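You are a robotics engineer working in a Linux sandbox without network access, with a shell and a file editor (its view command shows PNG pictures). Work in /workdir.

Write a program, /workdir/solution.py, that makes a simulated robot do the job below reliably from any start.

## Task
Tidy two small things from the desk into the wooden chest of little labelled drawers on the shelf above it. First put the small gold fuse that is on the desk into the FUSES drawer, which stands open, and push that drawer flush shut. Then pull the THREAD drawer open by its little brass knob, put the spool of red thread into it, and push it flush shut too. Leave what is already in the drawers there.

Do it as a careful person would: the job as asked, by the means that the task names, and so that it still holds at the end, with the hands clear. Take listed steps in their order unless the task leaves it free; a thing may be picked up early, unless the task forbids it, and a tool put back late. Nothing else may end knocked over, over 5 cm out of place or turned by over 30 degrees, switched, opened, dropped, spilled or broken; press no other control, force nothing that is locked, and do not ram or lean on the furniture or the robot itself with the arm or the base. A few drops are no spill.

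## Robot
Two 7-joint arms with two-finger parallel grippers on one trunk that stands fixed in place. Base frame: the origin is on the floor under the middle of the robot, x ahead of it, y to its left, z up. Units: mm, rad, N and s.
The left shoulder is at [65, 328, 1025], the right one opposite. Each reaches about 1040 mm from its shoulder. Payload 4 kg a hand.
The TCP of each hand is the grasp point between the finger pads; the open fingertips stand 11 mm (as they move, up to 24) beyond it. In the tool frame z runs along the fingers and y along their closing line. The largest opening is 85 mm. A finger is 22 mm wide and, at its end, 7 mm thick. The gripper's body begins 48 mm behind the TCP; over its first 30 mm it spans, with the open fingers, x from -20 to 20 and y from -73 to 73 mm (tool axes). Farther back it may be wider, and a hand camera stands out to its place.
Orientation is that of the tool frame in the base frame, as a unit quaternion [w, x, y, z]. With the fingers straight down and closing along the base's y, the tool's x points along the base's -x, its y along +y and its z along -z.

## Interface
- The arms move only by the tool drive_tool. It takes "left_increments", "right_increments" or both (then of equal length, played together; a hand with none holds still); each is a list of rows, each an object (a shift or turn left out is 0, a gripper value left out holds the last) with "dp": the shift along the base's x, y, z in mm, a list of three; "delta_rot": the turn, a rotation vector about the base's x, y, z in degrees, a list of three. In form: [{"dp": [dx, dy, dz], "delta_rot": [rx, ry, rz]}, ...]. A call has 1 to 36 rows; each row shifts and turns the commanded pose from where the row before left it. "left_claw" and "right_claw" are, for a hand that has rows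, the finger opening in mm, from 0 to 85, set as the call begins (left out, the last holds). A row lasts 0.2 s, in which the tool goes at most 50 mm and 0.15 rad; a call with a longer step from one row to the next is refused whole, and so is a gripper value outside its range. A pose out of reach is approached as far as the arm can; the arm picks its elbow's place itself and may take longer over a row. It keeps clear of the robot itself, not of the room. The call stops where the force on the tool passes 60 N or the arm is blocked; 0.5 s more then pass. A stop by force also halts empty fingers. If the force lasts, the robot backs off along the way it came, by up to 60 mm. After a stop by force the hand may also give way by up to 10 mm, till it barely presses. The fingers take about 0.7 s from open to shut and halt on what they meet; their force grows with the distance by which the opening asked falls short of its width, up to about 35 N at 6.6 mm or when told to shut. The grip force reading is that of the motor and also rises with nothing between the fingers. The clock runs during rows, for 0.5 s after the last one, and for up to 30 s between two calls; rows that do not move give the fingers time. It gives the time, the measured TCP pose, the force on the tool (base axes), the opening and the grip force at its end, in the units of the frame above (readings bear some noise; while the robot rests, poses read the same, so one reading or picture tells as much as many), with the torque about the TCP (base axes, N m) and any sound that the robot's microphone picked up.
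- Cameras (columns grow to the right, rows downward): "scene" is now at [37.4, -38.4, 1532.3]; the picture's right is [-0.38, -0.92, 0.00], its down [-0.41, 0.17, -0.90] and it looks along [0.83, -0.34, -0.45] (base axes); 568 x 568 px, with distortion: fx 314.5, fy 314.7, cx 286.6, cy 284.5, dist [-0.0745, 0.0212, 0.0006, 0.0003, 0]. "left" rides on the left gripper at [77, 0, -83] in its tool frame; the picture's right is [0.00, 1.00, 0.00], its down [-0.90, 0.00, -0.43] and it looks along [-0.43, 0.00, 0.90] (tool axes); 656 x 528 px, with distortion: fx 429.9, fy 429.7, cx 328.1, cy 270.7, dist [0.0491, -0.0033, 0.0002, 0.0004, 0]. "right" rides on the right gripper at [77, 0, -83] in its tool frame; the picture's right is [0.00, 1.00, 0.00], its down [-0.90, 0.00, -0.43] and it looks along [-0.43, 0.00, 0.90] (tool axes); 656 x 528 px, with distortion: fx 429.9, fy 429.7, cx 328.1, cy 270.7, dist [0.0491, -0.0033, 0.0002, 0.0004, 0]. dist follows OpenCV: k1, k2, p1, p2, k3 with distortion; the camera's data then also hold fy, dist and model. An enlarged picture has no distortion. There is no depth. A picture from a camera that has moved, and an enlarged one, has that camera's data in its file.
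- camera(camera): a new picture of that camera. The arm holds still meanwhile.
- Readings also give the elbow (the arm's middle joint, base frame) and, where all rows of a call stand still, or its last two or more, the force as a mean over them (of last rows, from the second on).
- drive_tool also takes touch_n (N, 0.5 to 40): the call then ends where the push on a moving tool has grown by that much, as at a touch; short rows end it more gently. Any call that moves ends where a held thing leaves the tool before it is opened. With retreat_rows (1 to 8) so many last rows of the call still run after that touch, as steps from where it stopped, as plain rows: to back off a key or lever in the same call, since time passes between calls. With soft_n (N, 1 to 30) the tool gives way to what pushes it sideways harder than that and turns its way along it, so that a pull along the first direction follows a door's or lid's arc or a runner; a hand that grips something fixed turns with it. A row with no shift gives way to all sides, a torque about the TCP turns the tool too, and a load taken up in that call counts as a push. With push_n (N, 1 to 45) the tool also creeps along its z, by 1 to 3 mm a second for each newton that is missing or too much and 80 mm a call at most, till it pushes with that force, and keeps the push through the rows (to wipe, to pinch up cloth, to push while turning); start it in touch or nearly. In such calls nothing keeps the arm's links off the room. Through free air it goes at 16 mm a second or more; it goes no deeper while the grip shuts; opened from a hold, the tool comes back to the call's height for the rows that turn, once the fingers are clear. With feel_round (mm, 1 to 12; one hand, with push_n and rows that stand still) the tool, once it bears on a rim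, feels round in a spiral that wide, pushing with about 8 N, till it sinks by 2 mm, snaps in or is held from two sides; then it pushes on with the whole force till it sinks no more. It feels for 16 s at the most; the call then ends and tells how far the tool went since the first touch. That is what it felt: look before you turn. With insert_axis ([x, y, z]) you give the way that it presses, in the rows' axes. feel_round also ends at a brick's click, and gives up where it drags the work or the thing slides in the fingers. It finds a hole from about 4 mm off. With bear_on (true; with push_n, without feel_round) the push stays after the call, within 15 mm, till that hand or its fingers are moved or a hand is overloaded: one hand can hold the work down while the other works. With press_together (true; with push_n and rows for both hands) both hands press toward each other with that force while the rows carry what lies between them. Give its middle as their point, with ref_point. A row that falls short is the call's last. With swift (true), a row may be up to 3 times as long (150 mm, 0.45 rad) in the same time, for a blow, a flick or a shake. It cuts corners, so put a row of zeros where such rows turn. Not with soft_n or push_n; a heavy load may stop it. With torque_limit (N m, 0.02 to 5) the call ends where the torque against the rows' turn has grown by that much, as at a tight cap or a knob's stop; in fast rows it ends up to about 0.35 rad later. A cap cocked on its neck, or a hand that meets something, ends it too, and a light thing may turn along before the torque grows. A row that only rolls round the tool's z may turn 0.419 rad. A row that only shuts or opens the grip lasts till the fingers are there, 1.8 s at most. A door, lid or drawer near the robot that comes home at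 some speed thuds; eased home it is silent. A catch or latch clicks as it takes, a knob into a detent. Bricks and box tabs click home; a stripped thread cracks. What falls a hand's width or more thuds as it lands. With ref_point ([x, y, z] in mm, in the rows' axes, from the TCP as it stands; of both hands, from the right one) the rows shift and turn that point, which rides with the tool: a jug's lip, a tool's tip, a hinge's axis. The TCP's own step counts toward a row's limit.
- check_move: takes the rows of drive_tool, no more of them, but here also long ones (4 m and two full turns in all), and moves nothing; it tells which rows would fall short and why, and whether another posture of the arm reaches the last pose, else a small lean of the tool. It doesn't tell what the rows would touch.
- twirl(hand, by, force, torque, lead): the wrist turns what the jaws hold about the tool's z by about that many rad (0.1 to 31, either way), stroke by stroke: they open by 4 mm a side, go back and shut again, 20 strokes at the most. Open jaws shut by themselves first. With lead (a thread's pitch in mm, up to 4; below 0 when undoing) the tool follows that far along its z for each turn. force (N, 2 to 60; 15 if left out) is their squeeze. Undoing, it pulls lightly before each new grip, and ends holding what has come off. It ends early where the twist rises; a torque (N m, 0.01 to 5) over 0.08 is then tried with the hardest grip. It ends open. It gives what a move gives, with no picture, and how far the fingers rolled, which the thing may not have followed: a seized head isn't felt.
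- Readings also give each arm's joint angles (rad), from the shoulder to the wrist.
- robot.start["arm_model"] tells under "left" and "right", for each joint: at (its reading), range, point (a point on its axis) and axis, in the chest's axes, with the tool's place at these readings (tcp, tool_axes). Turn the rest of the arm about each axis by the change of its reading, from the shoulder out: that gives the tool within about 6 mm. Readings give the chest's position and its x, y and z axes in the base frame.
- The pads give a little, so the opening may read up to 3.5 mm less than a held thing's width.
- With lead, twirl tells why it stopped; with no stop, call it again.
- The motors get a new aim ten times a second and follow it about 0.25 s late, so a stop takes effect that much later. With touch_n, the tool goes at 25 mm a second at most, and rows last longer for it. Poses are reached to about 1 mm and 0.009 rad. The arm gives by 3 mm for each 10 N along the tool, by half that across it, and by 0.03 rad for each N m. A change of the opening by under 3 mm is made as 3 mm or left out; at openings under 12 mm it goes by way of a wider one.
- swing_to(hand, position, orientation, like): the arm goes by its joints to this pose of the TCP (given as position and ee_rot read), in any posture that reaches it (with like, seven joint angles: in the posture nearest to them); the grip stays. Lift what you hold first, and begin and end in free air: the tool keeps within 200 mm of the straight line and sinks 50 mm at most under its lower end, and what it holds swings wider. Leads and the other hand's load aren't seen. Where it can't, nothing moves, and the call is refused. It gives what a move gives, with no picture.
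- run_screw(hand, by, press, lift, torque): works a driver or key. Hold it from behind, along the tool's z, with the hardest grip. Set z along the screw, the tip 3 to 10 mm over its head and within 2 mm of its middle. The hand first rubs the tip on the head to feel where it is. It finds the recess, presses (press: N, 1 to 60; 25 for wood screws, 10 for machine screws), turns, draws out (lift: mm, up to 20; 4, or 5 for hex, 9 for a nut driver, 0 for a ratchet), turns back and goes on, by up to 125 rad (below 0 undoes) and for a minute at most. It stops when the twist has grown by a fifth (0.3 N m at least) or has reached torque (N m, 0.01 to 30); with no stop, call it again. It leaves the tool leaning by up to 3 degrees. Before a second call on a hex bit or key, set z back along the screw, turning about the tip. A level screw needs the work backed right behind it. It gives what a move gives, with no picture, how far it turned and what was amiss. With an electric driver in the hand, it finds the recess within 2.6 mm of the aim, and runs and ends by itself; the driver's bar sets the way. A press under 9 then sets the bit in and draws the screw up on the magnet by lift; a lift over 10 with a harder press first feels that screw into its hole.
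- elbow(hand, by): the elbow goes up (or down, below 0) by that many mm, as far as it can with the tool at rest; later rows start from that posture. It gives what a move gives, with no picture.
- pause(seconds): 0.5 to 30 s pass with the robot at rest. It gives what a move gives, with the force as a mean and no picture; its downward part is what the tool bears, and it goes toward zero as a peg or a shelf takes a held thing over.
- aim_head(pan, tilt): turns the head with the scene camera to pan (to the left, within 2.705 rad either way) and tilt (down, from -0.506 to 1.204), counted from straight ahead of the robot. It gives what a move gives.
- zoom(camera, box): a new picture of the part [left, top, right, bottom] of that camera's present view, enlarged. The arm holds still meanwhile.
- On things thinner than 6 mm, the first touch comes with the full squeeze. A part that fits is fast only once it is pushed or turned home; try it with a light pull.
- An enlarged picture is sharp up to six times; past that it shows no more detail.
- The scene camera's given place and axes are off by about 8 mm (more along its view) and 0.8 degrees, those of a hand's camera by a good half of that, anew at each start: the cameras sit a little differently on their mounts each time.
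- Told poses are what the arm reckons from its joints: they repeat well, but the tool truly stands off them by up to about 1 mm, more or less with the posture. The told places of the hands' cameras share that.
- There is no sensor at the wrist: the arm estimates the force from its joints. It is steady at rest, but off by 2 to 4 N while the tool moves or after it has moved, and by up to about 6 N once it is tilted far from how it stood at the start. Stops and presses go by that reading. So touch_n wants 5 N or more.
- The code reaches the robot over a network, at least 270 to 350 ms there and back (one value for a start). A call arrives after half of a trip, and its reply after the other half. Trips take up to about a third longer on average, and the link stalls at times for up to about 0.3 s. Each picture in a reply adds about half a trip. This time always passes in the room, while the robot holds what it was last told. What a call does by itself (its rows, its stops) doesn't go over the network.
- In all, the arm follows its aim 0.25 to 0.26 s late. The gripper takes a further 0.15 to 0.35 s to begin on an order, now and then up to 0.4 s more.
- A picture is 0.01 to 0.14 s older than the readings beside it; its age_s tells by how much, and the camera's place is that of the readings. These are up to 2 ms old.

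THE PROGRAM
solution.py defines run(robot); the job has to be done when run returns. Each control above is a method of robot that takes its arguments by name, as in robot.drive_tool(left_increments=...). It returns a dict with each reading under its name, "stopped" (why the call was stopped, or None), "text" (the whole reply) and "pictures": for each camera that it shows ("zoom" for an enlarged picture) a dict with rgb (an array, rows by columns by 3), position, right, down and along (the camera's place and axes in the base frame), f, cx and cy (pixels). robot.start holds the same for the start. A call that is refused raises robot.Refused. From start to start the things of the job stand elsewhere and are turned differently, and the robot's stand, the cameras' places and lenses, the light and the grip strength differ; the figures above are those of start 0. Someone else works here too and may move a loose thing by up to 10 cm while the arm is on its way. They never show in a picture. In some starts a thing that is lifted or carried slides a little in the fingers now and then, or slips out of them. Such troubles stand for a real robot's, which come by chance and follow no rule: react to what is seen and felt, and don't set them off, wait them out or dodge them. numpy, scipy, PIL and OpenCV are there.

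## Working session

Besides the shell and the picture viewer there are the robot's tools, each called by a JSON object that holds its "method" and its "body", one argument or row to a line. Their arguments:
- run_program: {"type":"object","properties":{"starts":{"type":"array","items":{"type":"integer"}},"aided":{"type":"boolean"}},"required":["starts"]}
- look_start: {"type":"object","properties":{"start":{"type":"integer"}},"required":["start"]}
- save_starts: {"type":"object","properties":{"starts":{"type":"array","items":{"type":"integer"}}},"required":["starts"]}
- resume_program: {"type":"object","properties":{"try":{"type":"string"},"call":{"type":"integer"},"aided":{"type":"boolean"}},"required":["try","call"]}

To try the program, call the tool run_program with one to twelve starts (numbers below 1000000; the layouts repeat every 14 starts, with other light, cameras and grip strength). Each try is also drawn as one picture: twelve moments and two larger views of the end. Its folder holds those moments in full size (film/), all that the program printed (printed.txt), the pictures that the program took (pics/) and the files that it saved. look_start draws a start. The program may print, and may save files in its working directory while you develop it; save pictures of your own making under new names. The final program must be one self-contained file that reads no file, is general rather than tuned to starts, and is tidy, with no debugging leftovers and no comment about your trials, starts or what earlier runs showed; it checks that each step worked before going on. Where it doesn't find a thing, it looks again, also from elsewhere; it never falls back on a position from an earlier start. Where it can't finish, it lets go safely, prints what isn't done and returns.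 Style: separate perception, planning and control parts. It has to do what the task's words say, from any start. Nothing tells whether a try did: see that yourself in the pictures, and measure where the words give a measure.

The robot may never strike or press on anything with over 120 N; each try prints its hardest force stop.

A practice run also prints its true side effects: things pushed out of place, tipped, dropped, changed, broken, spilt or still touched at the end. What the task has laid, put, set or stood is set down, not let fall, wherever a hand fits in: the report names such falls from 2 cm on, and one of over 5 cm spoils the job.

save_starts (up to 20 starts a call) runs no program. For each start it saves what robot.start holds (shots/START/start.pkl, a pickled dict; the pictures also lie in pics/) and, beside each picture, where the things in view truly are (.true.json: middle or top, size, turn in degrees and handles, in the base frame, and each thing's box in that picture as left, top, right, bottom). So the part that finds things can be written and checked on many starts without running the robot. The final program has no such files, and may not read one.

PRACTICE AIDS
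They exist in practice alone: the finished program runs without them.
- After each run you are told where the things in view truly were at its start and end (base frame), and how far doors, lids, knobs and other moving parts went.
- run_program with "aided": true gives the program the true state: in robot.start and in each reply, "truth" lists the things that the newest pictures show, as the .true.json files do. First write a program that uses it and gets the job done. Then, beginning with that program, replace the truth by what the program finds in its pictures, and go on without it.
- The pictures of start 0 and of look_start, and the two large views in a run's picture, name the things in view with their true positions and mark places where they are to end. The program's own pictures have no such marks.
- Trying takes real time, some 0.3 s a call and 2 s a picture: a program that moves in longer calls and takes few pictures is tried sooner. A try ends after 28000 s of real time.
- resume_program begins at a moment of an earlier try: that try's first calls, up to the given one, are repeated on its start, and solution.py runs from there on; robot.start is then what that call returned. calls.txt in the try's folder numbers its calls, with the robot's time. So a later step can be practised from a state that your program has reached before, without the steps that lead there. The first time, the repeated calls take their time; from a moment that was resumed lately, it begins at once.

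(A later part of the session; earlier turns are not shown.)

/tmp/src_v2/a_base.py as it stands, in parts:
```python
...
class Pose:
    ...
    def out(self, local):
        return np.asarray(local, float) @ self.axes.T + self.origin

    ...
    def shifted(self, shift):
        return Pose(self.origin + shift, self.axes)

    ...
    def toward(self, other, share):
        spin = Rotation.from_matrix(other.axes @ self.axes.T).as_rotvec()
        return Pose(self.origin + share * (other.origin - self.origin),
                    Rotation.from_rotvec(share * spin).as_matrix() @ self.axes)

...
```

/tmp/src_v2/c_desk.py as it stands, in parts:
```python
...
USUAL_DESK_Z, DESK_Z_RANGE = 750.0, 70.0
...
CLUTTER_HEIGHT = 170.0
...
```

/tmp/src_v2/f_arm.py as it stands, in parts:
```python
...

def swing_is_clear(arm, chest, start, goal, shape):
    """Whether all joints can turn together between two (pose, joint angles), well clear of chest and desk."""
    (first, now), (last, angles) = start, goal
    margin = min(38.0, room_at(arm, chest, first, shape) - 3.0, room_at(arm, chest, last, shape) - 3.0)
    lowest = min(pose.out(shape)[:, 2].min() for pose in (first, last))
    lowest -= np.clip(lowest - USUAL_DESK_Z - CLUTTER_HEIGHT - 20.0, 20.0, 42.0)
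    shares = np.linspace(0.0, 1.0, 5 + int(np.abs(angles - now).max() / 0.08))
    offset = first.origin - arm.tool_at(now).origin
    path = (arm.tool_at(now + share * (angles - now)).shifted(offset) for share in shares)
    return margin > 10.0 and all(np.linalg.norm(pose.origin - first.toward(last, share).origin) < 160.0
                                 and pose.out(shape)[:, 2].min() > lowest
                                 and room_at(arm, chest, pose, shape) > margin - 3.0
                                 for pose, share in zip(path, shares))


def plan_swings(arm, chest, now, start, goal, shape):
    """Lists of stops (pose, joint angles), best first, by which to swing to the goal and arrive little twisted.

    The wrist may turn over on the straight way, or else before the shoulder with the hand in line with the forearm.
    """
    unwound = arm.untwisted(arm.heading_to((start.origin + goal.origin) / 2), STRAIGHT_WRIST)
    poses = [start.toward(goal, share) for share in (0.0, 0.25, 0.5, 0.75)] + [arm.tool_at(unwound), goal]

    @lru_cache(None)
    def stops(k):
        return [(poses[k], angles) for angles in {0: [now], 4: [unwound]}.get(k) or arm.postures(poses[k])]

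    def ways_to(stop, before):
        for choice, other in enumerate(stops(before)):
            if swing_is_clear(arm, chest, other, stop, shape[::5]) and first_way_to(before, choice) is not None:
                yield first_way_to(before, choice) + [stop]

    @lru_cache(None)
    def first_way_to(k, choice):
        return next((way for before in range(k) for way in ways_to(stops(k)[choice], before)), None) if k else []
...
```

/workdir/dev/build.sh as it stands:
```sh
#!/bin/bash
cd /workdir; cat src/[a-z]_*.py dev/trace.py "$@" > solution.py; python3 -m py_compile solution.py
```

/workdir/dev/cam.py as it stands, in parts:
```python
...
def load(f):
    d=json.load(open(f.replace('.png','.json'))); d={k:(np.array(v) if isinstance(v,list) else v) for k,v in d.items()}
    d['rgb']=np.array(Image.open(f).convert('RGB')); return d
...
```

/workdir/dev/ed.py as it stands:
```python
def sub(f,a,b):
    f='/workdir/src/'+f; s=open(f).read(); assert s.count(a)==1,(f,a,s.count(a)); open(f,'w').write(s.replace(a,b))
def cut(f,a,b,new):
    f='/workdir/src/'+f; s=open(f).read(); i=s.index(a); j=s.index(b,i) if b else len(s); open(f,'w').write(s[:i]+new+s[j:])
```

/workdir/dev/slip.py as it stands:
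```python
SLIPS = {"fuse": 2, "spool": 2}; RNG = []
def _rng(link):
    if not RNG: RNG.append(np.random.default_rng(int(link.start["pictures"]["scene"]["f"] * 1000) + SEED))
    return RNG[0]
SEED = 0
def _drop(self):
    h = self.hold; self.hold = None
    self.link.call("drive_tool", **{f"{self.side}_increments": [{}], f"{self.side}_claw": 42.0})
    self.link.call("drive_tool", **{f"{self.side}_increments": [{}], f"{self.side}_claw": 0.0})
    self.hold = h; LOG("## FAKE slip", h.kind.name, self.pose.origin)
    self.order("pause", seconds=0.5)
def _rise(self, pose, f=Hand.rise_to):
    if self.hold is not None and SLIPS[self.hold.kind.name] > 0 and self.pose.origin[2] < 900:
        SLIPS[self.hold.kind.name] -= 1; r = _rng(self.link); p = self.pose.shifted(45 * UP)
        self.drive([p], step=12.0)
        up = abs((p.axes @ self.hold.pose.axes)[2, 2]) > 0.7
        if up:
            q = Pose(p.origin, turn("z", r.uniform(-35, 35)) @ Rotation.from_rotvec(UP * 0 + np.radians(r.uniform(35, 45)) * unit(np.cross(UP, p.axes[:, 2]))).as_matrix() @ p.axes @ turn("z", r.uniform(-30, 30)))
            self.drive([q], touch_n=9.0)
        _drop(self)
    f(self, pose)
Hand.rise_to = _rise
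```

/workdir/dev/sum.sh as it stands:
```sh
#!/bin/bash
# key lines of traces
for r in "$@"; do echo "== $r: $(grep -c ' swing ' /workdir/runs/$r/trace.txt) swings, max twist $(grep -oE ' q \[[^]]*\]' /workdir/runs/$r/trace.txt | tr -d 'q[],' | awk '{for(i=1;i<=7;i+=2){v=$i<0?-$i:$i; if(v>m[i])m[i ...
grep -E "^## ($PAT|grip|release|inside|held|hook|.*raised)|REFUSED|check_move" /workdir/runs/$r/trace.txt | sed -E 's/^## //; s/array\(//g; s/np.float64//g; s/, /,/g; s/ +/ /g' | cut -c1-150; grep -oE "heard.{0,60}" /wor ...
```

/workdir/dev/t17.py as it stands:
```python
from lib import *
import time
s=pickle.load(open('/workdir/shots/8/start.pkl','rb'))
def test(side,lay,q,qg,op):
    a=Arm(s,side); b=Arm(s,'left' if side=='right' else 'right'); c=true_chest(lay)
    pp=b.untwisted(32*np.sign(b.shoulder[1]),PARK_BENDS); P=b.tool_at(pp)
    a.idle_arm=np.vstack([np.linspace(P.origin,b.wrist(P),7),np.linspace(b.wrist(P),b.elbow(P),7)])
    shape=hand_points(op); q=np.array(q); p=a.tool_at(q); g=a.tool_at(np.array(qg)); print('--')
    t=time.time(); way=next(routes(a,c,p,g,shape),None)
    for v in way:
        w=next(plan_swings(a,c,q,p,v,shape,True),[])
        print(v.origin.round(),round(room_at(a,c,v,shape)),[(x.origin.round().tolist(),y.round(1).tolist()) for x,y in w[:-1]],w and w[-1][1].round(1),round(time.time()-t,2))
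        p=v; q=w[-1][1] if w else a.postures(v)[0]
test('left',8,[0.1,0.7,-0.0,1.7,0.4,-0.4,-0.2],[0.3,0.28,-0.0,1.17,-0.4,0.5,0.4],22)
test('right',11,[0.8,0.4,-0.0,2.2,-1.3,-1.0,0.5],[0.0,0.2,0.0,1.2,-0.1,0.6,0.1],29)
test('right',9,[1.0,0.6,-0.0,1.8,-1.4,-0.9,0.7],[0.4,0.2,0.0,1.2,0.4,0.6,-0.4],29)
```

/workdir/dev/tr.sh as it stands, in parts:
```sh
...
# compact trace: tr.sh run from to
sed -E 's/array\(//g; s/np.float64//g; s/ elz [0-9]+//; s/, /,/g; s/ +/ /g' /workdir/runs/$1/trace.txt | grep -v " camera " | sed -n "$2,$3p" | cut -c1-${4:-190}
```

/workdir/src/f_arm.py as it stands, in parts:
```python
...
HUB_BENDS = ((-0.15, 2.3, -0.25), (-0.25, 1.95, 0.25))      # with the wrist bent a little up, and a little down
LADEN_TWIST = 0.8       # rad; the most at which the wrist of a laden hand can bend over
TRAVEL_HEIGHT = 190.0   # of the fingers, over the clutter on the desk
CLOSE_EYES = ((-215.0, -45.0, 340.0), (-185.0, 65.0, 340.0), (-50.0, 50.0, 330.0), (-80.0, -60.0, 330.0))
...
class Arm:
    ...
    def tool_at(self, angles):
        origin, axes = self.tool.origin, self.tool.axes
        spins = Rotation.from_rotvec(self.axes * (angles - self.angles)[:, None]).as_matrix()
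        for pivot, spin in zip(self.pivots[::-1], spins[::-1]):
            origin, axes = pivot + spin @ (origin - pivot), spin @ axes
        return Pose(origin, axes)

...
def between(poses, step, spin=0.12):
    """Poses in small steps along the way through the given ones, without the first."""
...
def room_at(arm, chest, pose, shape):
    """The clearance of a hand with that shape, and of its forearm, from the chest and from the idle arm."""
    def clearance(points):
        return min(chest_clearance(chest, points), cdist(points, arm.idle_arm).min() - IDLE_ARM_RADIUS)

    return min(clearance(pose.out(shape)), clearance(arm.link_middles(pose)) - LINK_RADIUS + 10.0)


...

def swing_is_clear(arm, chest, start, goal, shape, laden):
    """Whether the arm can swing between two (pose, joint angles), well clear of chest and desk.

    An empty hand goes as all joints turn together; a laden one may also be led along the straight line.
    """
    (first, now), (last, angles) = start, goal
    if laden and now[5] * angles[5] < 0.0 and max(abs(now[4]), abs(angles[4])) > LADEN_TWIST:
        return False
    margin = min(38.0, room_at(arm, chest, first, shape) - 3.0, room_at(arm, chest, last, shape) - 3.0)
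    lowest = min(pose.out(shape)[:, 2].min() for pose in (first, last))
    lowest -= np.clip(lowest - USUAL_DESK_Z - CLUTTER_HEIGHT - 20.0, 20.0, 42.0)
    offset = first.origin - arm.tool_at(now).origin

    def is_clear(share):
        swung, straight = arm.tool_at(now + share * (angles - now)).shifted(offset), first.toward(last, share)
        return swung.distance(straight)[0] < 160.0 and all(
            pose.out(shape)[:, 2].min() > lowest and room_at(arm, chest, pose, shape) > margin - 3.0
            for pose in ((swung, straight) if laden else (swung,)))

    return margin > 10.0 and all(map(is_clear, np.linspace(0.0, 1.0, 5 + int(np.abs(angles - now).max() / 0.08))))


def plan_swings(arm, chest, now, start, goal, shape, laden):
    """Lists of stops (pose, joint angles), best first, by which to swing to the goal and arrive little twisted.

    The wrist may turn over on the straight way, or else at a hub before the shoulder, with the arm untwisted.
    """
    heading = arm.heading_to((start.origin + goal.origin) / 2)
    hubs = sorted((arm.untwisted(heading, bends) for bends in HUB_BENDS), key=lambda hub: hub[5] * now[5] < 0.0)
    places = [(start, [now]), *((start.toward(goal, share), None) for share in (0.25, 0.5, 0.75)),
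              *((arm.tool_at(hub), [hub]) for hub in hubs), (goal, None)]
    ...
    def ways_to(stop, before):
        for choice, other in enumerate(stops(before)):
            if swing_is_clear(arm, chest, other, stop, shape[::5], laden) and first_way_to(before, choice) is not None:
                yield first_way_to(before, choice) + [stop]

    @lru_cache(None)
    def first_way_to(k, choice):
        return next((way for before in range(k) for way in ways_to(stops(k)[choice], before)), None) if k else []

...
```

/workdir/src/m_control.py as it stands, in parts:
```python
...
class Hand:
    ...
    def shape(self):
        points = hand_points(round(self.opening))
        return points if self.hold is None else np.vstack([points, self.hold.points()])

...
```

```bash
cd /workdir && grep -n "^## \(grip\|FAKE\|release\|set_down\|pick_up\|put_in\|survey\)" runs/023_start70/trace.txt | cut -c1-170; n=$(grep -n "^## pick_up done" runs/023_start70/trace.txt | sed -n 2p | cut -d: -f1); echo $n; sed -n "$((n-3)),$((n+28))p" runs/023_start70/trace.txt | sed -E 's/array\(//g; s/ elz [0-9]+//; s/, /,/g; s/ +/ /g' | cut -c1-230
```

```text
55:## survey fuse [ 677. -132.  750.] z 760.75 ('free', 1.0, 1.0, 'err', array([0.6, 1.2, 0.8]))
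59:## grip fuse head 62 pitch 30 / 30.0 op 37 clear 16.3 cost 0 True
71:## FAKE slip fuse [ 656.4 -142.2  841.7]
74:## pick_up raised Missed the fuse slipped from the fingers
100:## survey fuse [ 656.4 -142.2  760.8] z 762.0 ('free', 1.0, 'lying', 'err', array([-0.1,  0.6,  2.1]))
103:## grip fuse head -116 pitch 80 / 30.0 op 44 clear 21.5 cost 3 True
114:## FAKE slip fuse [ 649.3 -190.2  835.2]
117:## pick_up raised Missed the fuse slipped from the fingers
133:## survey fuse [ 649.3 -190.2  762. ] z 760.25 ('free', 0.98, 1.0, 'err', array([1.1, 1.4, 0.2]))
137:## grip fuse head 53 pitch 30 / 30.0 op 37 clear 14.5 cost 0 True
146:## pick_up done; cpu 34
150:## release fuse at [37.7  8.4  0.4] fall 36.4 pitch 30 yaw 36
154:## put_in done; cpu 35
210:## survey spool [ 751.3 -272.2  760.2] z 761.0 ('free', 1.0, 1.0, 'err', array([0.9, 0.5, 1. ]))
213:## grip spool head 20 pitch 30 / 30.0 op 46 clear 12.1 cost 3 True
225:## FAKE slip spool [ 736.8 -264.6  852.1]
228:## pick_up raised Missed the spool slipped from the fingers
255:## survey spool [ 736.8 -264.6  761. ] z 761.25 ('free', 1.0, 'lying', 'err', array([-0.4,  0.9,  2.2]))
258:## grip spool head 37 pitch 60 / 30.0 op 46 clear 17.2 cost 6 True
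269:## FAKE slip spool [ 752.2 -207.5  834.4]
272:## pick_up raised Missed the spool slipped from the fingers
288:## survey spool [ 752.2 -207.5  761.2] z 762.0 ('free', 0.83, 'lying', 'err', array([-0.6,  1.2,  3. ]))
302:## grip spool head 53 pitch 60 / 30.0 op 46 clear 0.8 cost 77 True
311:## pick_up done; cpu 63
570:## put_in raised Trouble the hand does not reach into the THREAD drawer
575:## release on desk -0.35575229741516523
578:## set_down done; cpu 163
624:## survey spool [ 751.3 -168.5  762. ] z 761.0 ('free', 0.83, 'lying', 'err', array([-0.4,  1.5,  2. ]))
638:## grip spool head 53 pitch 60 / 30.0 op 46 clear 4.7 cost 42 True
647:## pick_up done; cpu 177
909:## put_in raised Trouble the hand does not reach into the THREAD drawer
914:## release on desk -0.17581404559734892
917:## set_down done; cpu 264
311
234 drive r 12 {'touch_n': 7.0} t 698.5 [730.1,-170.9,789.7] F [0.0,1.4,0.8] op 46.0 q [0.2,0.9,-0.1,1.5,0.4,0.2,2.7] 
235 drive r 1 {'right_claw': 0.0} t 700.4 [730.1,-171.0,790.0] F [0.1,1.3,0.8] op 29.9 q [0.2,0.9,-0.1,1.5,0.4,0.2,2.7] 
236 drive r 16 t 704.5 [730.0,-171.3,981.4] F [0.3,1.9,-1.4] op 29.9 q [0.1,0.6,-0.2,1.3,0.3,0.7,2.8] 
## pick_up done; cpu 63
237 swing_to REFUSED : it found no way there; nothing moved [ 712. -238. 1079.] [0.3,0.5,0.0,1.3,0.3,0.8,-2.7]
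238 swing_to REFUSED : it found no way there; nothing moved [ 695. -304. 1176.] [0.2,0.3,-0.0,1.4,0.5,0.8,-2.0]
239 swing_to REFUSED : it found no way there; nothing moved [ 677. -370. 1273.] [-0.0,0.1,-0.0,1.4,0.2,0.6,-0.9]
240 swing_to REFUSED : it found no way there; nothing moved [ 553. -310. 1169.] [0.0,-0.2,0.0,2.3,0.0,-0.2,0.0]
241 check_move right hand would fall short: row 1 (row 1: joint 7 at its end (1 is at the shoulder); short by 351.0 mm and 2.269 rad; another posture of the arm reaches the la
242 swing_to REFUSED : it found no way there; nothing moved [ 712. -238. 1079.] [0.3,0.5,0.0,1.3,0.3,0.8,-2.7]
243 swing_to REFUSED : it found no way there; nothing moved [ 695. -304. 1176.] [0.2,0.3,-0.0,1.4,0.5,0.8,-2.0]
244 swing_to REFUSED : it found no way there; nothing moved [ 677. -370. 1273.] [-0.0,0.1,-0.0,1.4,0.2,0.6,-0.9]
245 swing_to REFUSED : it found no way there; nothing moved [ 553. -310. 1169.] [0.0,-0.2,0.0,2.3,0.0,-0.2,0.0]
246 check_move right hand would fall short: row 1 (row 1: joint 7 at its end (1 is at the shoulder); short by 351.0 mm and 2.269 rad; another posture of the arm reaches the la
247 swing r 0 t 712.2 [729.9,-171.5,981.7] F [0.9,2.1,-0.8] op 29.9 q [0.2,0.6,-0.1,1.3,0.2,0.7,2.9] dq 0.12 off 0.05 dt 7.7
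248 swing_to REFUSED : it found no way there; nothing moved [ 712. -238. 1079.] [0.3,0.5,0.0,1.3,0.3,0.8,-2.7]
249 swing_to REFUSED : it found no way there; nothing moved [ 695. -304. 1176.] [0.2,0.3,-0.0,1.4,0.5,0.8,-2.0]
250 swing_to REFUSED : it found no way there; nothing moved [ 677. -370. 1273.] [-0.0,0.1,-0.0,1.4,0.2,0.6,-0.9]
251 swing_to REFUSED : it found no way there; nothing moved [ 553. -310. 1169.] [0.0,-0.2,0.0,2.3,0.0,-0.2,0.0]
252 check_move right hand would fall short: row 1 (row 1: joint 7 at its end (1 is at the shoulder); short by 352.0 mm and 2.286 rad; another posture of the arm reaches the la
253 swing_to REFUSED : it found no way there; nothing moved [ 709. -318. 1176.] [-0.0,0.2,-0.0,1.7,-0.3,0.2,0.3]
254 swing_to REFUSED : it found no way there; nothing moved [ 725. -208. 1030.] [0.4,0.5,0.2,1.3,0.3,0.7,-2.7]
255 swing r 0 t 721.5 [724.7,-208.6,1030.7] F [-0.2,2.1,-0.4] op 29.9 q [-0.2,0.7,-0.9,1.3,1.1,1.0,3.1] dq 0.90 off 0.03 dt 9.3
256 swing_to REFUSED : it found no way there; nothing moved [ 709. -318. 1176.] [-0.0,0.2,-0.0,1.7,-0.3,0.2,0.3]
257 swing_to REFUSED : it found no way there; nothing moved [ 725. -209. 1166.] [0.3,0.5,0.0,1.0,0.3,1.1,-2.7]
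258 swing_to REFUSED : it found no way there; nothing moved [ 725. -209. 1065.] [0.3,0.5,0.0,1.3,0.4,0.8,-2.8]
259 swing r 0 t 726.1 [724.6,-208.7,1064.6] F [0.5,2.2,-1.7] op 29.9 q [-0.2,0.8,-1.2,1.2,1.2,1.2,3.1] dq 0.31 off 0.05 dt 4.6
260 swing_to REFUSED : it found no way there; nothing moved [ 725. -209. 1166.] [0.3,0.5,0.0,1.0,0.3,1.1,-2.7]
261 swing_to REFUSED : it found no way there; nothing moved [ 661. -435. 1371.] [-0.3,0.1,0.0,1.1,-0.2,0.9,0.3]
262 swing_to REFUSED : it found no way there; nothing moved [ 709. -265. 1141.] [0.3,0.4,0.0,1.3,0.5,0.9,-2.2]
263 swing_to REFUSED : it found no way there; nothing moved [ 693. -322. 1218.] [0.2,0.2,-0.0,1.3,0.4,0.8,-1.6]
264 swing_to REFUSED : it found no way there; nothing moved [ 677. -379. 1295.] [-0.0,0.1,-0.0,1.3,0.2,0.8,-0.7]
```

```bash
cd /workdir && python3 - <<'E'
import sys; sys.path.insert(0,'dev')
from ed import *
F='f_arm.py'
sub(F,'''LADEN_TWIST = 0.8       # rad; the most at which the wrist of a laden hand can bend over
''','''LADEN_STAGE = 1.2       # rad; the most that a joint of a laden arm turns in one swing
LADEN_TWIST = 0.8       # rad; the most that its wrist is twisted while it bends over
''')
cut(F,'def swing_is_clear','def plan_swings','''def swing_is_clear(arm, chest, start, goal, shape):
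    """Whether all joints can turn together between two (pose, joint angles), well clear of chest and desk."""
    (first, now), (last, angles) = start, goal
    margin = min(38.0, room_at(arm, chest, first, shape) - 3.0, room_at(arm, chest, last, shape) - 3.0)
    lowest = min(pose.out(shape)[:, 2].min() for pose in (first, last))
    lowest -= np.clip(lowest - USUAL_DESK_Z - CLUTTER_HEIGHT - 20.0, 20.0, 42.0)
    shares = np.linspace(0.0, 1.0, 5 + int(np.abs(angles - now).max() / 0.08))
    offset = first.origin - arm.tool_at(now).origin
    path = (arm.tool_at(now + share * (angles - now)).shifted(offset) for share in shares)
    return margin > 10.0 and all(np.linalg.norm(pose.origin - first.toward(last, share).origin) < 160.0
                                 and pose.out(shape)[:, 2].min() > lowest
                                 and room_at(arm, chest, pose, shape) > margin - 3.0
                                 for pose, share in zip(path, shares))


def laden_stages(arm, chest, start, goal, shape):
    """The stops by which a laden hand makes a swing, or None: the robot leads it from stop to stop in straight lines."""
    (first, now), (last, angles) = start, goal
    if now[5] * angles[5] < 0.0 and max(abs(now[4]), abs(angles[4])) > LADEN_TWIST:
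        return None
    postures = np.linspace(now, angles, 2 + int(np.abs(angles - now).max() / LADEN_STAGE))
    stops = [(arm.tool_at(posture), posture) for posture in postures[1:-1]] + [goal]
    berth = min(35.0, room_at(arm, chest, first, shape) - 6.0, room_at(arm, chest, last, shape) - 6.0)
    steps = between([first] + [pose for pose, _ in stops], 25.0)
    return stops if all(room_at(arm, chest, pose, shape) > berth for pose in steps) else None


''')
sub(F,'''            if swing_is_clear(arm, chest, other, stop, shape[::5], laden) and first_way_to(before, choice) is not None:
                yield first_way_to(before, choice) + [stop]
''','''            if swing_is_clear(arm, chest, other, stop, shape[::5]) and first_way_to(before, choice) is not None:
                stages = laden_stages(arm, chest, other, stop, shape[::5]) if laden else [stop]
                if stages:
                    yield first_way_to(before, choice) + stages
''')
E
cat >> dev/t17.py <<'E'
test('right',0,[0.1,0.6,-0.2,1.3,0.3,0.7,2.8],[-0.3,0.1,0.0,1.1,-0.2,0.9,0.3],30)
E
cd dev && python3 t17.py; cd ..; dev/build.sh dev/slip.py
```

```text
--
[ 739.  134. 1172.] 50 [] [ 0.2  0.3  0.   1.7  1.4 -0.2 -1.3] 0.15
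[ 725.   62. 1364.] 50 [([630.0, 129.0, 1189.0], [0.3, 0.1, 0.0, 2.0, 0.7, -0.2, -0.7]), ([527.0, 170.0, 1169.0], [0.3, -0.2, 0.0, 2.3, 0.0, -0.2, 0.0])] [ 0.3  0.3 -0.   1.2 -0.4  0.5  0.4] 1.57
--
[ 735. -311. 1363.] 50 [([598.0, -176.0, 1135.0], [0.5, 0.1, 0.0, 2.2, -0.6, -0.6, 0.2]), ([547.0, -255.0, 1169.0], [0.1, -0.2, 0.0, 2.3, 0.0, -0.2, 0.0])] [ 0.   0.2  0.   1.2 -0.1  0.6  0.1] 1.43
--
[ 706. -130. 1375.] 50 [([590.0, -1.0, 1161.0], [0.7, 0.2, 0.0, 2.0, -0.7, -0.6, 0.4]), ([502.0, -112.0, 1169.0], [0.5, -0.2, 0.0, 2.3, 0.0, -0.2, 0.0])] [ 0.4  0.2 -0.   1.2  0.4  0.6 -0.4] 0.88
--
[ 648. -460. 1406.] 50 [([701.0, -241.0, 1122.0], [0.1, 0.3, -0.1, 1.5, 0.2, 0.5, 1.9]), ([636.0, -285.0, 1211.0], [0.0, 0.0, -0.1, 1.7, 0.1, 0.4, 0.9]), ([555.0, -331.0, 1277.0], [-0.0, -0.2, 0.0, 2.0, 0.0, 0.2, 0.0])] [-0.3  0.1  0.   1.1 -0.2  0.9  0.3] 1.23
```

{"method": "run_program", "body": {
  "starts": [70,71,79,82],
  "aided": true
}}

```text
start 70: the program ran to its end; ended at 838 s after 314 calls; force stops 0; side effects: none; picture: runs/024_start70/film.png
truly, at the start (base frame, mm): plug fuse middle [671.0, -138.0, 774.0], turned 132.0 degrees; fuses drawer middle [875.0, -459.0, 1261.0], slid to 110.0 (shut 0.0, open 115.0); thread drawer middle [879.0, -611.0, 1261.0], slid to 0.0 (shut 0.0, open 115.0); thread spool middle [750.0, -272.0, 782.0], turned -157.0 degrees; brooch middle [453.0, -438.0, 766.0], turned -135.0 degrees; reading glasses middle [552.0, -339.0, 769.0], turned -135.0 degrees; Monday evening lid middle [480.0, -582.0, 784.0], turned to -0.0 degrees (shut 0.0, open 125.0); Tuesday evening lid middle [462.0, -600.0, 784.0], turned to -0.0 degrees (shut 0.0, open 125.0)
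truly, at the end (base frame, mm): fuses drawer middle [953.0, -537.0, 1261.0], slid to -0.0 (shut 0.0, open 115.0); thread drawer middle [879.0, -611.0, 1261.0], slid to -0.0 (shut 0.0, open 115.0); Wednesday evening lid middle [443.0, -619.0, 784.0], turned to -0.0 degrees (shut 0.0, open 125.0); Tuesday evening lid middle [462.0, -600.0, 784.0], turned to -0.0 degrees (shut 0.0, open 125.0); Thursday evening lid middle [425.0, -637.0, 784.0], turned to -0.0 degrees (shut 0.0, open 125.0); Monday evening lid middle [480.0, -582.0, 784.0], turned to -0.0 degrees (shut 0.0, open 125.0); rechargeable battery middle [295.0, -596.0, 766.0], turned -135.0 degrees; Friday evening lid middle [407.0, -656.0, 784.0], turned to -0.0 degrees (shut 0.0, open 125.0); Saturday evening lid middle [388.0, -674.0, 784.0], turned to -0.0 degrees (shut 0.0, open 125.0); brooch middle [453.0, -438.0, 766.0], turned -135.0 degrees; evening pill box middle [426.0, -638.0, 771.0], turned -135.0 degrees; Sunday evening lid middle [370.0, -692.0, 784.0], turned to -0.0 degrees (shut 0.0, open 125.0); rechargeable battery middle [263.0, -628.0, 766.0], turned -135.0 degrees; rechargeable battery middle [231.0, -659.0, 766.0], turned -135.0 degrees; ultrasonic cleaner clean key middle [624.0, -519.0, 793.0], slid to -0.0 (shut 0.0, open 4.0); clock winding crank middle [569.0, -786.0, 1295.0], turned to 0.0 degrees (shut 0.0, open 360.0)
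truly, parts that move: fuses drawer slides from 0 (shut) to 115 (open) mm: 110 at the start, -0 to 110.3 on the way, -0 at the end; thread drawer slides from 0 (shut) to 115 (open) mm: 0 at the start, 0 to 106.6 on the way, -0 at the end; Monday evening lid turns from 0 (shut) to 125 (open) degrees: -0 at the start, -0 to -0 on the way, -0 at the end; Tuesday evening lid turns from 0 (shut) to 125 (open) degrees: -0 at the start, -0 to -0 on the way, -0 at the end; Wednesday evening lid turns from 0 (shut) to 125 (open) degrees: -0 at the start, -0 to -0 on the way, -0 at the end; Thursday evening lid turns from 0 (shut) to 125 (open) degrees: -0 at the start, -0 to -0 on the way, -0 at the end; Friday evening lid turns from 0 (shut) to 125 (open) degrees: -0 at the start, -0 to -0 on the way, -0 at the end; Saturday evening lid turns from 0 (shut) to 125 (open) degrees: -0 at the start, -0 to -0 on the way, -0 at the end
Trying again: the fuse slipped from the fingers.
Trying again: the fuse slipped from the fingers.
Trying again: the spool slipped from the fingers.
Trying again: the spool slipped from the fingers.
The fuse and the spool are in their drawers, and both drawers are shut.

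start 71: the program ran to its end; ended at 1177 s after 421 calls; force stops 0; side effects: kept fuses on the floor; picture: runs/024_start71/film.png
truly, at the start (base frame, mm): plug fuse middle [548.0, 547.0, 774.0], turned -142.0 degrees; fuses drawer middle [894.0, 244.0, 1261.0], slid to 110.0 (shut 0.0, open 115.0); thread drawer middle [1004.0, 139.0, 1261.0], slid to 0.0 (shut 0.0, open 115.0); thread spool middle [641.0, 221.0, 782.0], turned 42.0 degrees; rechargeable battery middle [580.0, -353.0, 766.0], turned -90.0 degrees; rechargeable battery middle [580.0, -308.0, 766.0], turned -90.0 degrees; rechargeable battery middle [580.0, -263.0, 766.0], turned -90.0 degrees; right hearing aid middle [596.0, 321.0, 765.0], turned -90.0 degrees; left hearing aid middle [596.0, 401.0, 765.0], turned -90.0 degrees; shopping list middle [580.0, -480.0, 761.0], its own corners [[506.0, -436.0, 760.0], [515.0, -536.0, 761.0], [654.0, -524.0, 760.0], [645.0, -424.0, 760.0]], 100% lying open
truly, at the end (base frame, mm): fuses drawer middle [894.0, 244.0, 1261.0], slid to 110.0 (shut 0.0, open 115.0); thread drawer middle [1004.0, 139.0, 1261.0], slid to 0.0 (shut 0.0, open 115.0); thread spool middle [641.0, 221.0, 782.0], turned 42.0 degrees; paid stamp middle [560.0, -620.0, 794.0], turned -90.0 degrees; shopping list middle [580.0, -480.0, 761.0], its own corners [[506.0, -436.0, 760.0], [515.0, -536.0, 761.0], [654.0, -524.0, 760.0], [645.0, -424.0, 760.0]], 100% lying open; left hearing aid middle [596.0, 401.0, 765.0], turned -90.0 degrees; rechargeable battery middle [580.0, -353.0, 766.0], turned -90.0 degrees; pill cup middle [600.0, 670.0, 780.0], turned -90.0 degrees; rechargeable battery middle [580.0, -308.0, 766.0], turned -90.0 degrees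; receipt pad middle [580.0, -730.0, 764.0], turned -90.0 degrees; right hearing aid middle [596.0, 321.0, 765.0], turned -90.0 degrees
truly, parts that move: fuses drawer slides from 0 (shut) to 115 (open) mm: 110 at the start, 110 to 110 on the way, 110 at the end; thread drawer slides from 0 (shut) to 115 (open) mm: 0 at the start, 0 to 0 on the way, 0 at the end; chalk drawer slides from 0 (shut) to 115 (open) mm: 0 at the start, 0 to 0 on the way, 0 at the end; spares drawer slides from 0 (shut) to 115 (open) mm: 0 at the start, 0 to 0 on the way, 0 at the end; magnets drawer slides from 0 (shut) to 115 (open) mm: 0 at the start, 0 to 0 on the way, 0 at the end; dice drawer slides from 0 (shut) to 115 (open) mm: 0 at the start, 0 to 0 on the way, 0 at the end; rings drawer slides from 0 (shut) to 115 (open) mm: 0 at the start, 0 to 0 on the way, 0 at the end; thimbles drawer slides from 0 (shut) to 115 (open) mm: 0 at the start, 0 to 0 on the way, 0 at the end
Trying again: the fuse slipped from the fingers.
Trying again: the fuse slipped from the fingers.
Starting the step anew: the fuse was not found on the desk.
Stopped: the fuse was not found on the desk. Not done: put the fuse into the FUSES drawer; push the FUSES drawer shut; pull the THREAD drawer open and put the spool into it; push the THREAD drawer shut.

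start 79: the program ran to its end; ended at 838 s after 289 calls; force stops 0; side effects: none; picture: runs/024_start79/film.png
truly, at the start (base frame, mm): plug fuse middle [641.0, 100.0, 774.0], turned -98.0 degrees; fuses drawer middle [894.0, 44.0, 1261.0], slid to 110.0 (shut 0.0, open 115.0); thread drawer middle [1004.0, -61.0, 1261.0], slid to 0.0 (shut 0.0, open 115.0); thread spool middle [611.0, 17.0, 782.0], turned 112.0 degrees; brooch middle [580.0, -240.0, 766.0], turned -90.0 degrees; rechargeable battery middle [580.0, -463.0, 766.0], turned -90.0 degrees; pill cup middle [600.0, 470.0, 780.0], turned -90.0 degrees
truly, at the end (base frame, mm): plug fuse middle [975.0, 52.0, 1253.0], turned 132.0 degrees; fuses drawer middle [1004.0, 44.0, 1261.0], slid to -0.0 (shut 0.0, open 115.0); thread drawer middle [1004.0, -61.0, 1261.0], slid to 0.0 (shut 0.0, open 115.0); rechargeable battery middle [580.0, -508.0, 766.0], turned -90.0 degrees; rechargeable battery middle [580.0, -553.0, 766.0], turned -90.0 degrees; rechargeable battery middle [580.0, -463.0, 766.0], turned -90.0 degrees; pill cup middle [600.0, 470.0, 780.0], turned -90.0 degrees; shopping list middle [580.0, -680.0, 761.0], its own corners [[506.0, -636.0, 760.0], [515.0, -736.0, 761.0], [654.0, -724.0, 760.0], [645.0, -624.0, 760.0]], 100% lying open; plant mister trigger middle [743.0, 664.0, 964.0], turned to -0.0 degrees (shut 0.0, open 24.0); plant mister middle [712.0, 676.0, 908.0], turned 70.0 degrees
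truly, parts that move: fuses drawer slides from 0 (shut) to 115 (open) mm: 110 at the start, -0 to 110 on the way, -0 at the end; thread drawer slides from 0 (shut) to 115 (open) mm: 0 at the start, 0 to 109.2 on the way, 0 at the end; plant mister trigger turns from 0 (shut) to 24 (open) degrees: -0 at the start, -0 to -0 on the way, -0 at the end; chalk drawer slides from 0 (shut) to 115 (open) mm: 0 at the start, 0 to 0 on the way, 0 at the end; spares drawer slides from 0 (shut) to 115 (open) mm: 0 at the start, 0 to 0 on the way, 0 at the end; magnets drawer slides from 0 (shut) to 115 (open) mm: 0 at the start, 0 to 0 on the way, 0 at the end; dice drawer slides from 0 (shut) to 115 (open) mm: 0 at the start, 0 to 0 on the way, 0 at the end; rings drawer slides from 0 (shut) to 115 (open) mm: 0 at the start, 0 to 0 on the way, 0 at the end
Trying again: the fuse slipped from the fingers.
Trying again: the fuse slipped from the fingers.
Trying again: the spool slipped from the fingers.
Trying again: the spool slipped from the fingers.
The fuse and the spool are in their drawers, and both drawers are shut.

start 82: the program ran to its end; ended at 1115 s after 357 calls; force stops 0; side effects: hearing aid was pushed out of place; picture: runs/024_start82/film.png
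truly, at the start (base frame, mm): plug fuse middle [694.0, 429.0, 774.0], turned 100.0 degrees; fuses drawer middle [894.0, 244.0, 1261.0], slid to 110.0 (shut 0.0, open 115.0); thread drawer middle [1004.0, 139.0, 1261.0], slid to 0.0 (shut 0.0, open 115.0); thread spool middle [711.0, 282.0, 782.0], turned -93.0 degrees; rechargeable battery middle [580.0, -353.0, 766.0], turned -90.0 degrees; rechargeable battery middle [580.0, -308.0, 766.0], turned -90.0 degrees; rechargeable battery middle [580.0, -263.0, 766.0], turned -90.0 degrees; right hearing aid middle [596.0, 321.0, 765.0], turned -90.0 degrees; left hearing aid middle [596.0, 401.0, 765.0], turned -90.0 degrees; shopping list middle [580.0, -480.0, 761.0], its own corners [[506.0, -436.0, 760.0], [515.0, -536.0, 761.0], [654.0, -524.0, 760.0], [645.0, -424.0, 760.0]], 100% lying open
truly, at the end (base frame, mm): fuses drawer middle [1004.0, 244.0, 1261.0], slid to -0.0 (shut 0.0, open 115.0); thread drawer middle [1004.0, 139.0, 1261.0], slid to -0.0 (shut 0.0, open 115.0); thread spool middle [980.0, 123.0, 1261.0], turned 119.0 degrees; paid stamp middle [560.0, -620.0, 794.0], turned -90.0 degrees; shopping list middle [580.0, -480.0, 761.0], its own corners [[506.0, -436.0, 760.0], [515.0, -536.0, 761.0], [654.0, -524.0, 760.0], [645.0, -424.0, 760.0]], 100% lying open; left hearing aid middle [596.0, 401.0, 765.0], turned -90.0 degrees; rechargeable battery middle [580.0, -353.0, 766.0], turned -90.0 degrees; pill cup middle [600.0, 670.0, 780.0], turned -90.0 degrees; rechargeable battery middle [580.0, -308.0, 766.0], turned -90.0 degrees; receipt pad middle [580.0, -730.0, 764.0], turned -90.0 degrees
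truly, parts that move: fuses drawer slides from 0 (shut) to 115 (open) mm: 110 at the start, -0 to 110.1 on the way, -0 at the end; thread drawer slides from 0 (shut) to 115 (open) mm: 0 at the start, 0 to 108.1 on the way, -0 at the end; chalk drawer slides from 0 (shut) to 115 (open) mm: 0 at the start, 0 to 0 on the way, 0 at the end; spares drawer slides from 0 (shut) to 115 (open) mm: 0 at the start, 0 to 0 on the way, 0 at the end; magnets drawer slides from 0 (shut) to 115 (open) mm: 0 at the start, 0 to 0 on the way, 0 at the end; rings drawer slides from 0 (shut) to 115 (open) mm: 0 at the start, 0 to 0 on the way, 0 at the end; dice drawer slides from 0 (shut) to 115 (open) mm: 0 at the start, 0 to 0 on the way, 0 at the end; beads drawer slides from 0 (shut) to 115 (open) mm: 0 at the start, 0 to 0 on the way, 0 at the end
Trying again: the fuse slipped from the fingers.
Trying again: the fuse is no longer where it was.
Trying again: the fuse is no longer where it was.
Trying again: the fuse slipped from the fingers.
Trying again: the spool slipped from the fingers.
Trying again: the spool slipped from the fingers.
The fuse and the spool are in their drawers, and both drawers are shut.
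```

```bash
cd /workdir && PAT='survey|FAKE|fit 1' dev/sum.sh 024_start82 024_start71 | cut -c1-170; python3 - <<'E'
import pickle
m=pickle.load(open('/workdir/runs/024_start82/meta.pkl','rb'))
last=None
for g in m['groups']:
    t={k:v['centre'] for k,v in g['truth'].items() if 'hearing aid' in k and 'dryer' not in k or k in('plug fuse','thread spool')}
    if t!=last: print(g['n'],t); last=t
E
```

```text
== 024_start82: 137 swings, max twist 1.1 1.0 2.7 2.3
inside FUSES []
inside changed 0
survey fuse [699.8 431.3 750. ] z 757.0 ('free',1.0,1.0,'err',[ 0.9,-0.6,-3. ]))
grip fuse head 3 pitch 31 / 27.0 op 37 clear 15.0 cost 2 True
fit 1 [695.1 429. 771. ] 0.86 [ 1.1 0. -3. ]
FAKE slip fuse [681.1 428.3 840. ]
pick_up raised Missed the fuse slipped from the fingers
survey fuse [681.1 428.3 757. ] z 755.5 ('free',0.89,'lying','err',[ 1. , 0.3,-4.4]))
grip fuse head 47 pitch 74 / 27.0 op 44 clear 9.5 cost 14 True
fit 1 [621.8 357.6 768.6] 0.7 L [ 5.8 3.6 -4.4]
pick_up raised Missed the fuse is no longer where it was
survey fuse [617. 354.3 755.5] z 755.75 ('free',0.89,'lying','err',[ 1. , 0.6,-4.1]))
grip fuse head 49 pitch 74 / 27.0 op 44 clear 10.6 cost 10 True
fit 1 [621.2 357.5 768.9] 0.7 L [ 5.2 3.5 -4.1]
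pick_up raised Missed the fuse is no longer where it was
survey fuse [617. 354.6 755.8] z 756.0 ('free',0.89,'lying','err',[ 0.9, 0.3,-3.9]))
grip fuse head 48 pitch 75 / 27.0 op 44 clear 10.0 cost 12 True
fit 1 [621.1 357. 769.1] 0.69 L [ 5.1 3. -3.9]
FAKE slip fuse [606.8 342.3 829.3]
pick_up raised Missed the fuse slipped from the fingers
survey fuse [606.7 342.3 756. ] z 757.5 ('free',1.0,'lying','err',[-0.6, 1.7,-2.4]))
grip fuse head 146 pitch 81 / 27.0 op 44 clear 17.0 cost 3 True
fit 1 [539. 283. 770.6] 0.66 L [-2. 2. -2.4]
release fuse at [54.5 4.6 -1.9] fall 32.9 pitch 27 yaw 0
inside FUSES [('plug f',[36.0,21.0,-36.0],101)]
inside changed 394
inside THREAD [('thread',[37.0,13.0,-27.0],0),('thread',[92.0,-11.0,-27.0],0)]
inside changed 0
survey spool [713.5 282.3 757.5] z 756.25 ('free',0.95,1.0,'err',[ 1. , 0.2,-3.8]))
grip spool head -4 pitch 22 / 18.0 op 46 clear 11.3 cost 9 True
fit 1 [712.9 281.7 778.2] 0.94 [ 1.9 -0.3 -3.8]
FAKE slip spool [695.8 283. 845.9]
pick_up raised Missed the spool slipped from the fingers
survey spool [695.8 283. 756.2] z 757.0 ('free',0.9,'lying','err',[-0.3,-0.5,-3. ]))
grip spool head -80 pitch 70 / 18.0 op 46 clear 1.6 cost 69 True
fit 1 [674.1 305. 772. ] 0.92 L [ 1.1 -3. -3. ]
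FAKE slip spool [670. 327.2 830.2]
pick_up raised Missed the spool slipped from the fingers
survey spool [670. 327.2 757. ] z 756.75 ('free',0.95,'lying','err',[-0.4,-1. ,-2.2]))
grip spool head -82 pitch 72 / 18.0 op 46 clear 4.9 cost 37 True
fit 1 [677.6 309.4 771.8] 0.92 L [ 0.6 -2.6 -2.2]
release spool at [ 53.6 -19.9 9.4] fall 37.3 pitch 18 yaw -12
inside THREAD [('thread',[52.0,-15.0,-27.0],0),('thread',[37.0,13.0,-27.0],0),('thread',[92.0,-11.0,-27.0],0)]
inside changed 956
heard: thud
== 024_start71: 208 swings, max twist 1.6 1.1 2.4 2.4
inside FUSES []
inside changed 0
survey fuse [549.2 548.4 750. ] z 760.25 ('free',1.0,1.0,'err',[-0.3, 0.2, 0.2]))
grip fuse head -6 pitch 31 / 27.0 op 37 clear 18.3 cost 3 True
fit 1 [547.9 546.4 774.2] 0.84 [-0.1 -0.6 0.2]
FAKE slip fuse [532.7 547.3 840.7]
pick_up raised Missed the fuse slipped from the fingers
survey fuse [532.7 547.3 760.2] z 760.25 ('free',0.63,1.0,'err',[-0.4, 0. , 0.2]))
grip fuse head -15 pitch 31 / 27.0 op 37 clear 18.3 cost 3 True
fit 1 [490.7 548.5 774.2] 0.84 [-0.3 -0.5 0.2]
FAKE slip fuse [476.5 552.9 840.7]
pick_up raised Missed the fuse slipped from the fingers
survey fuse [476.5 552.8 760.2] z 760.25 None
survey fuse [438.6 508.3 760.2] z 760.25 None
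survey fuse [453.4 483. 760.2] z 760.25 None
survey fuse [1055.8 57.3 760.2] z 760.25 None
survey fuse [1056.2 28.6 760.2] z 760.25 None
survey fuse [569.1 -30.9 760.2] z 760.25 None
survey fuse [1056.7 771.2 760.2] z 760.25 None
153 swing_to REFUSED : it found no way there; nothing moved [ 342. 37. 1043.] [-0.9,-1.2,-1.0,2.0,-0.9,1.1,-0.1]
155 swing_to REFUSED : it found no way there; nothing moved [ 342. 37. 1043.] [-0.9,-1.2,-1.0,2.0,-0.9,1.1,-0.1]
156 swing_to REFUSED : it found no way there; nothing moved [ 342. 37. 1043.] [-0.9,-1.2,-1.0,2.0,-0.9,1.1,-0.1]
158 swing_to REFUSED : it found no way there; nothing moved [ 342. 37. 1043.] [-0.9,-1.2,-1.0,2.0,-0.9,1.1,-0.1]
160 swing_to REFUSED : it found no way there; nothing moved [ 342. 37. 1043.] [-0.9,-1.2,-1.0,2.0,-0.9,1.1,-0.1]
162 swing_to REFUSED : it found no way there; nothing moved [ 342. 37. 1043.] [-0.9,-1.2,-1.0,2.0,-0.9,1.1,-0.1]
164 swing_to REFUSED : it found no way there; nothing moved [ 342. 37. 1043.] [-0.9,-1.2,-1.0,2.0,-0.9,1.1,-0.1]
166 swing_to REFUSED : it found no way there; nothing moved [ 342. 37. 1043.] [-0.9,-1.2,-1.0,2.0,-0.9,1.1,-0.1]
168 swing_to REFUSED : it found no way there; nothing moved [ 435. 126. 1043.] [-1.1,-0.8,-1.3,2.1,-0.6,0.6,-0.3]
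170 swing_to REFUSED : it found no way there; nothing moved [ 388. 82. 1043.] [-1.1,-1.1,-1.0,2.0,-0.9,1.0,0.0]
survey fuse [966.5 756.7 760.2] z 760.25 None
survey fuse [ 800.6 1222. 760.2] z 760.25 None
survey fuse [ 602.1 1194.3 760.2] z 760.25 None
survey fuse [ 769. 1282.7 760.2] z 760.25 None
survey fuse [445.7 593.1 760.2] z 760.25 None
survey fuse [ 915.1 -102.4 760.2] z 760.25 None
survey fuse [764.9 364.3 760.2] z 760.25 None
survey fuse [812.3 517.5 760.2] z 760.25 None
survey fuse [744.6 533. 760.2] z 760.25 None
inside FUSES []
inside changed 0
survey fuse [766.2 363.7 760.2] z 760.25 None
survey fuse [ 913.2 -102.8 760.2] z 760.25 None
survey fuse [579. -34.7 760.2] z 760.25 None
survey fuse [ 924. -157.4 760.2] z 760.25 None
survey fuse [474.1 520.9 760.2] z 760.25 None
survey fuse [575.6 -30.9 760.2] z 760.25 None
survey fuse [ 919.2 -104.5 760.2] z 760.25 None
survey fuse [766.8 365.8 760.2] z 760.25 None
survey fuse [852.5 677.4 760.2] z 760.25 None
survey fuse [1058.2 764.3 760.2] z 760.25 None
survey fuse [896.6 764.4 760.2] z 760.25 None
heard: thud
heard: thud
29 {'plug fuse': [694.0, 429.0, 774.0], 'thread spool': [711.0, 282.0, 782.0], 'right hearing aid': [596.0, 321.0, 765.0], 'left hearing aid': [596.0, 401.0, 765.0]}
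61 {'plug fuse': [616.0, 354.0, 773.0], 'thread spool': [711.0, 282.0, 782.0], 'right hearing aid': [596.0, 321.0, 765.0], 'left hearing aid': [596.0, 401.0, 765.0]}
162 {'plug fuse': [541.0, 281.0, 773.0], 'thread spool': [711.0, 282.0, 782.0], 'right hearing aid': [648.0, 291.0, 765.0], 'left hearing aid': [596.0, 401.0, 765.0]}
199 {'plug fuse': [855.0, 264.0, 1252.0], 'thread spool': [711.0, 282.0, 782.0], 'right hearing aid': [648.0, 291.0, 765.0], 'left hearing aid': [596.0, 401.0, 765.0]}
212 {'plug fuse': [965.0, 264.0, 1252.0], 'thread spool': [711.0, 282.0, 782.0], 'right hearing aid': [648.0, 291.0, 765.0], 'left hearing aid': [596.0, 401.0, 765.0]}
269 {'plug fuse': [965.0, 264.0, 1252.0], 'thread spool': [673.0, 308.0, 775.0], 'right hearing aid': [645.0, 291.0, 765.0], 'left hearing aid': [596.0, 401.0, 765.0]}
302 {'plug fuse': [965.0, 264.0, 1252.0], 'thread spool': [677.0, 312.0, 774.0], 'right hearing aid': [643.0, 291.0, 765.0], 'left hearing aid': [596.0, 401.0, 765.0]}
341 {'plug fuse': [965.0, 264.0, 1252.0], 'thread spool': [872.0, 120.0, 1299.0], 'right hearing aid': [643.0, 291.0, 765.0], 'left hearing aid': [596.0, 401.0, 765.0]}
```

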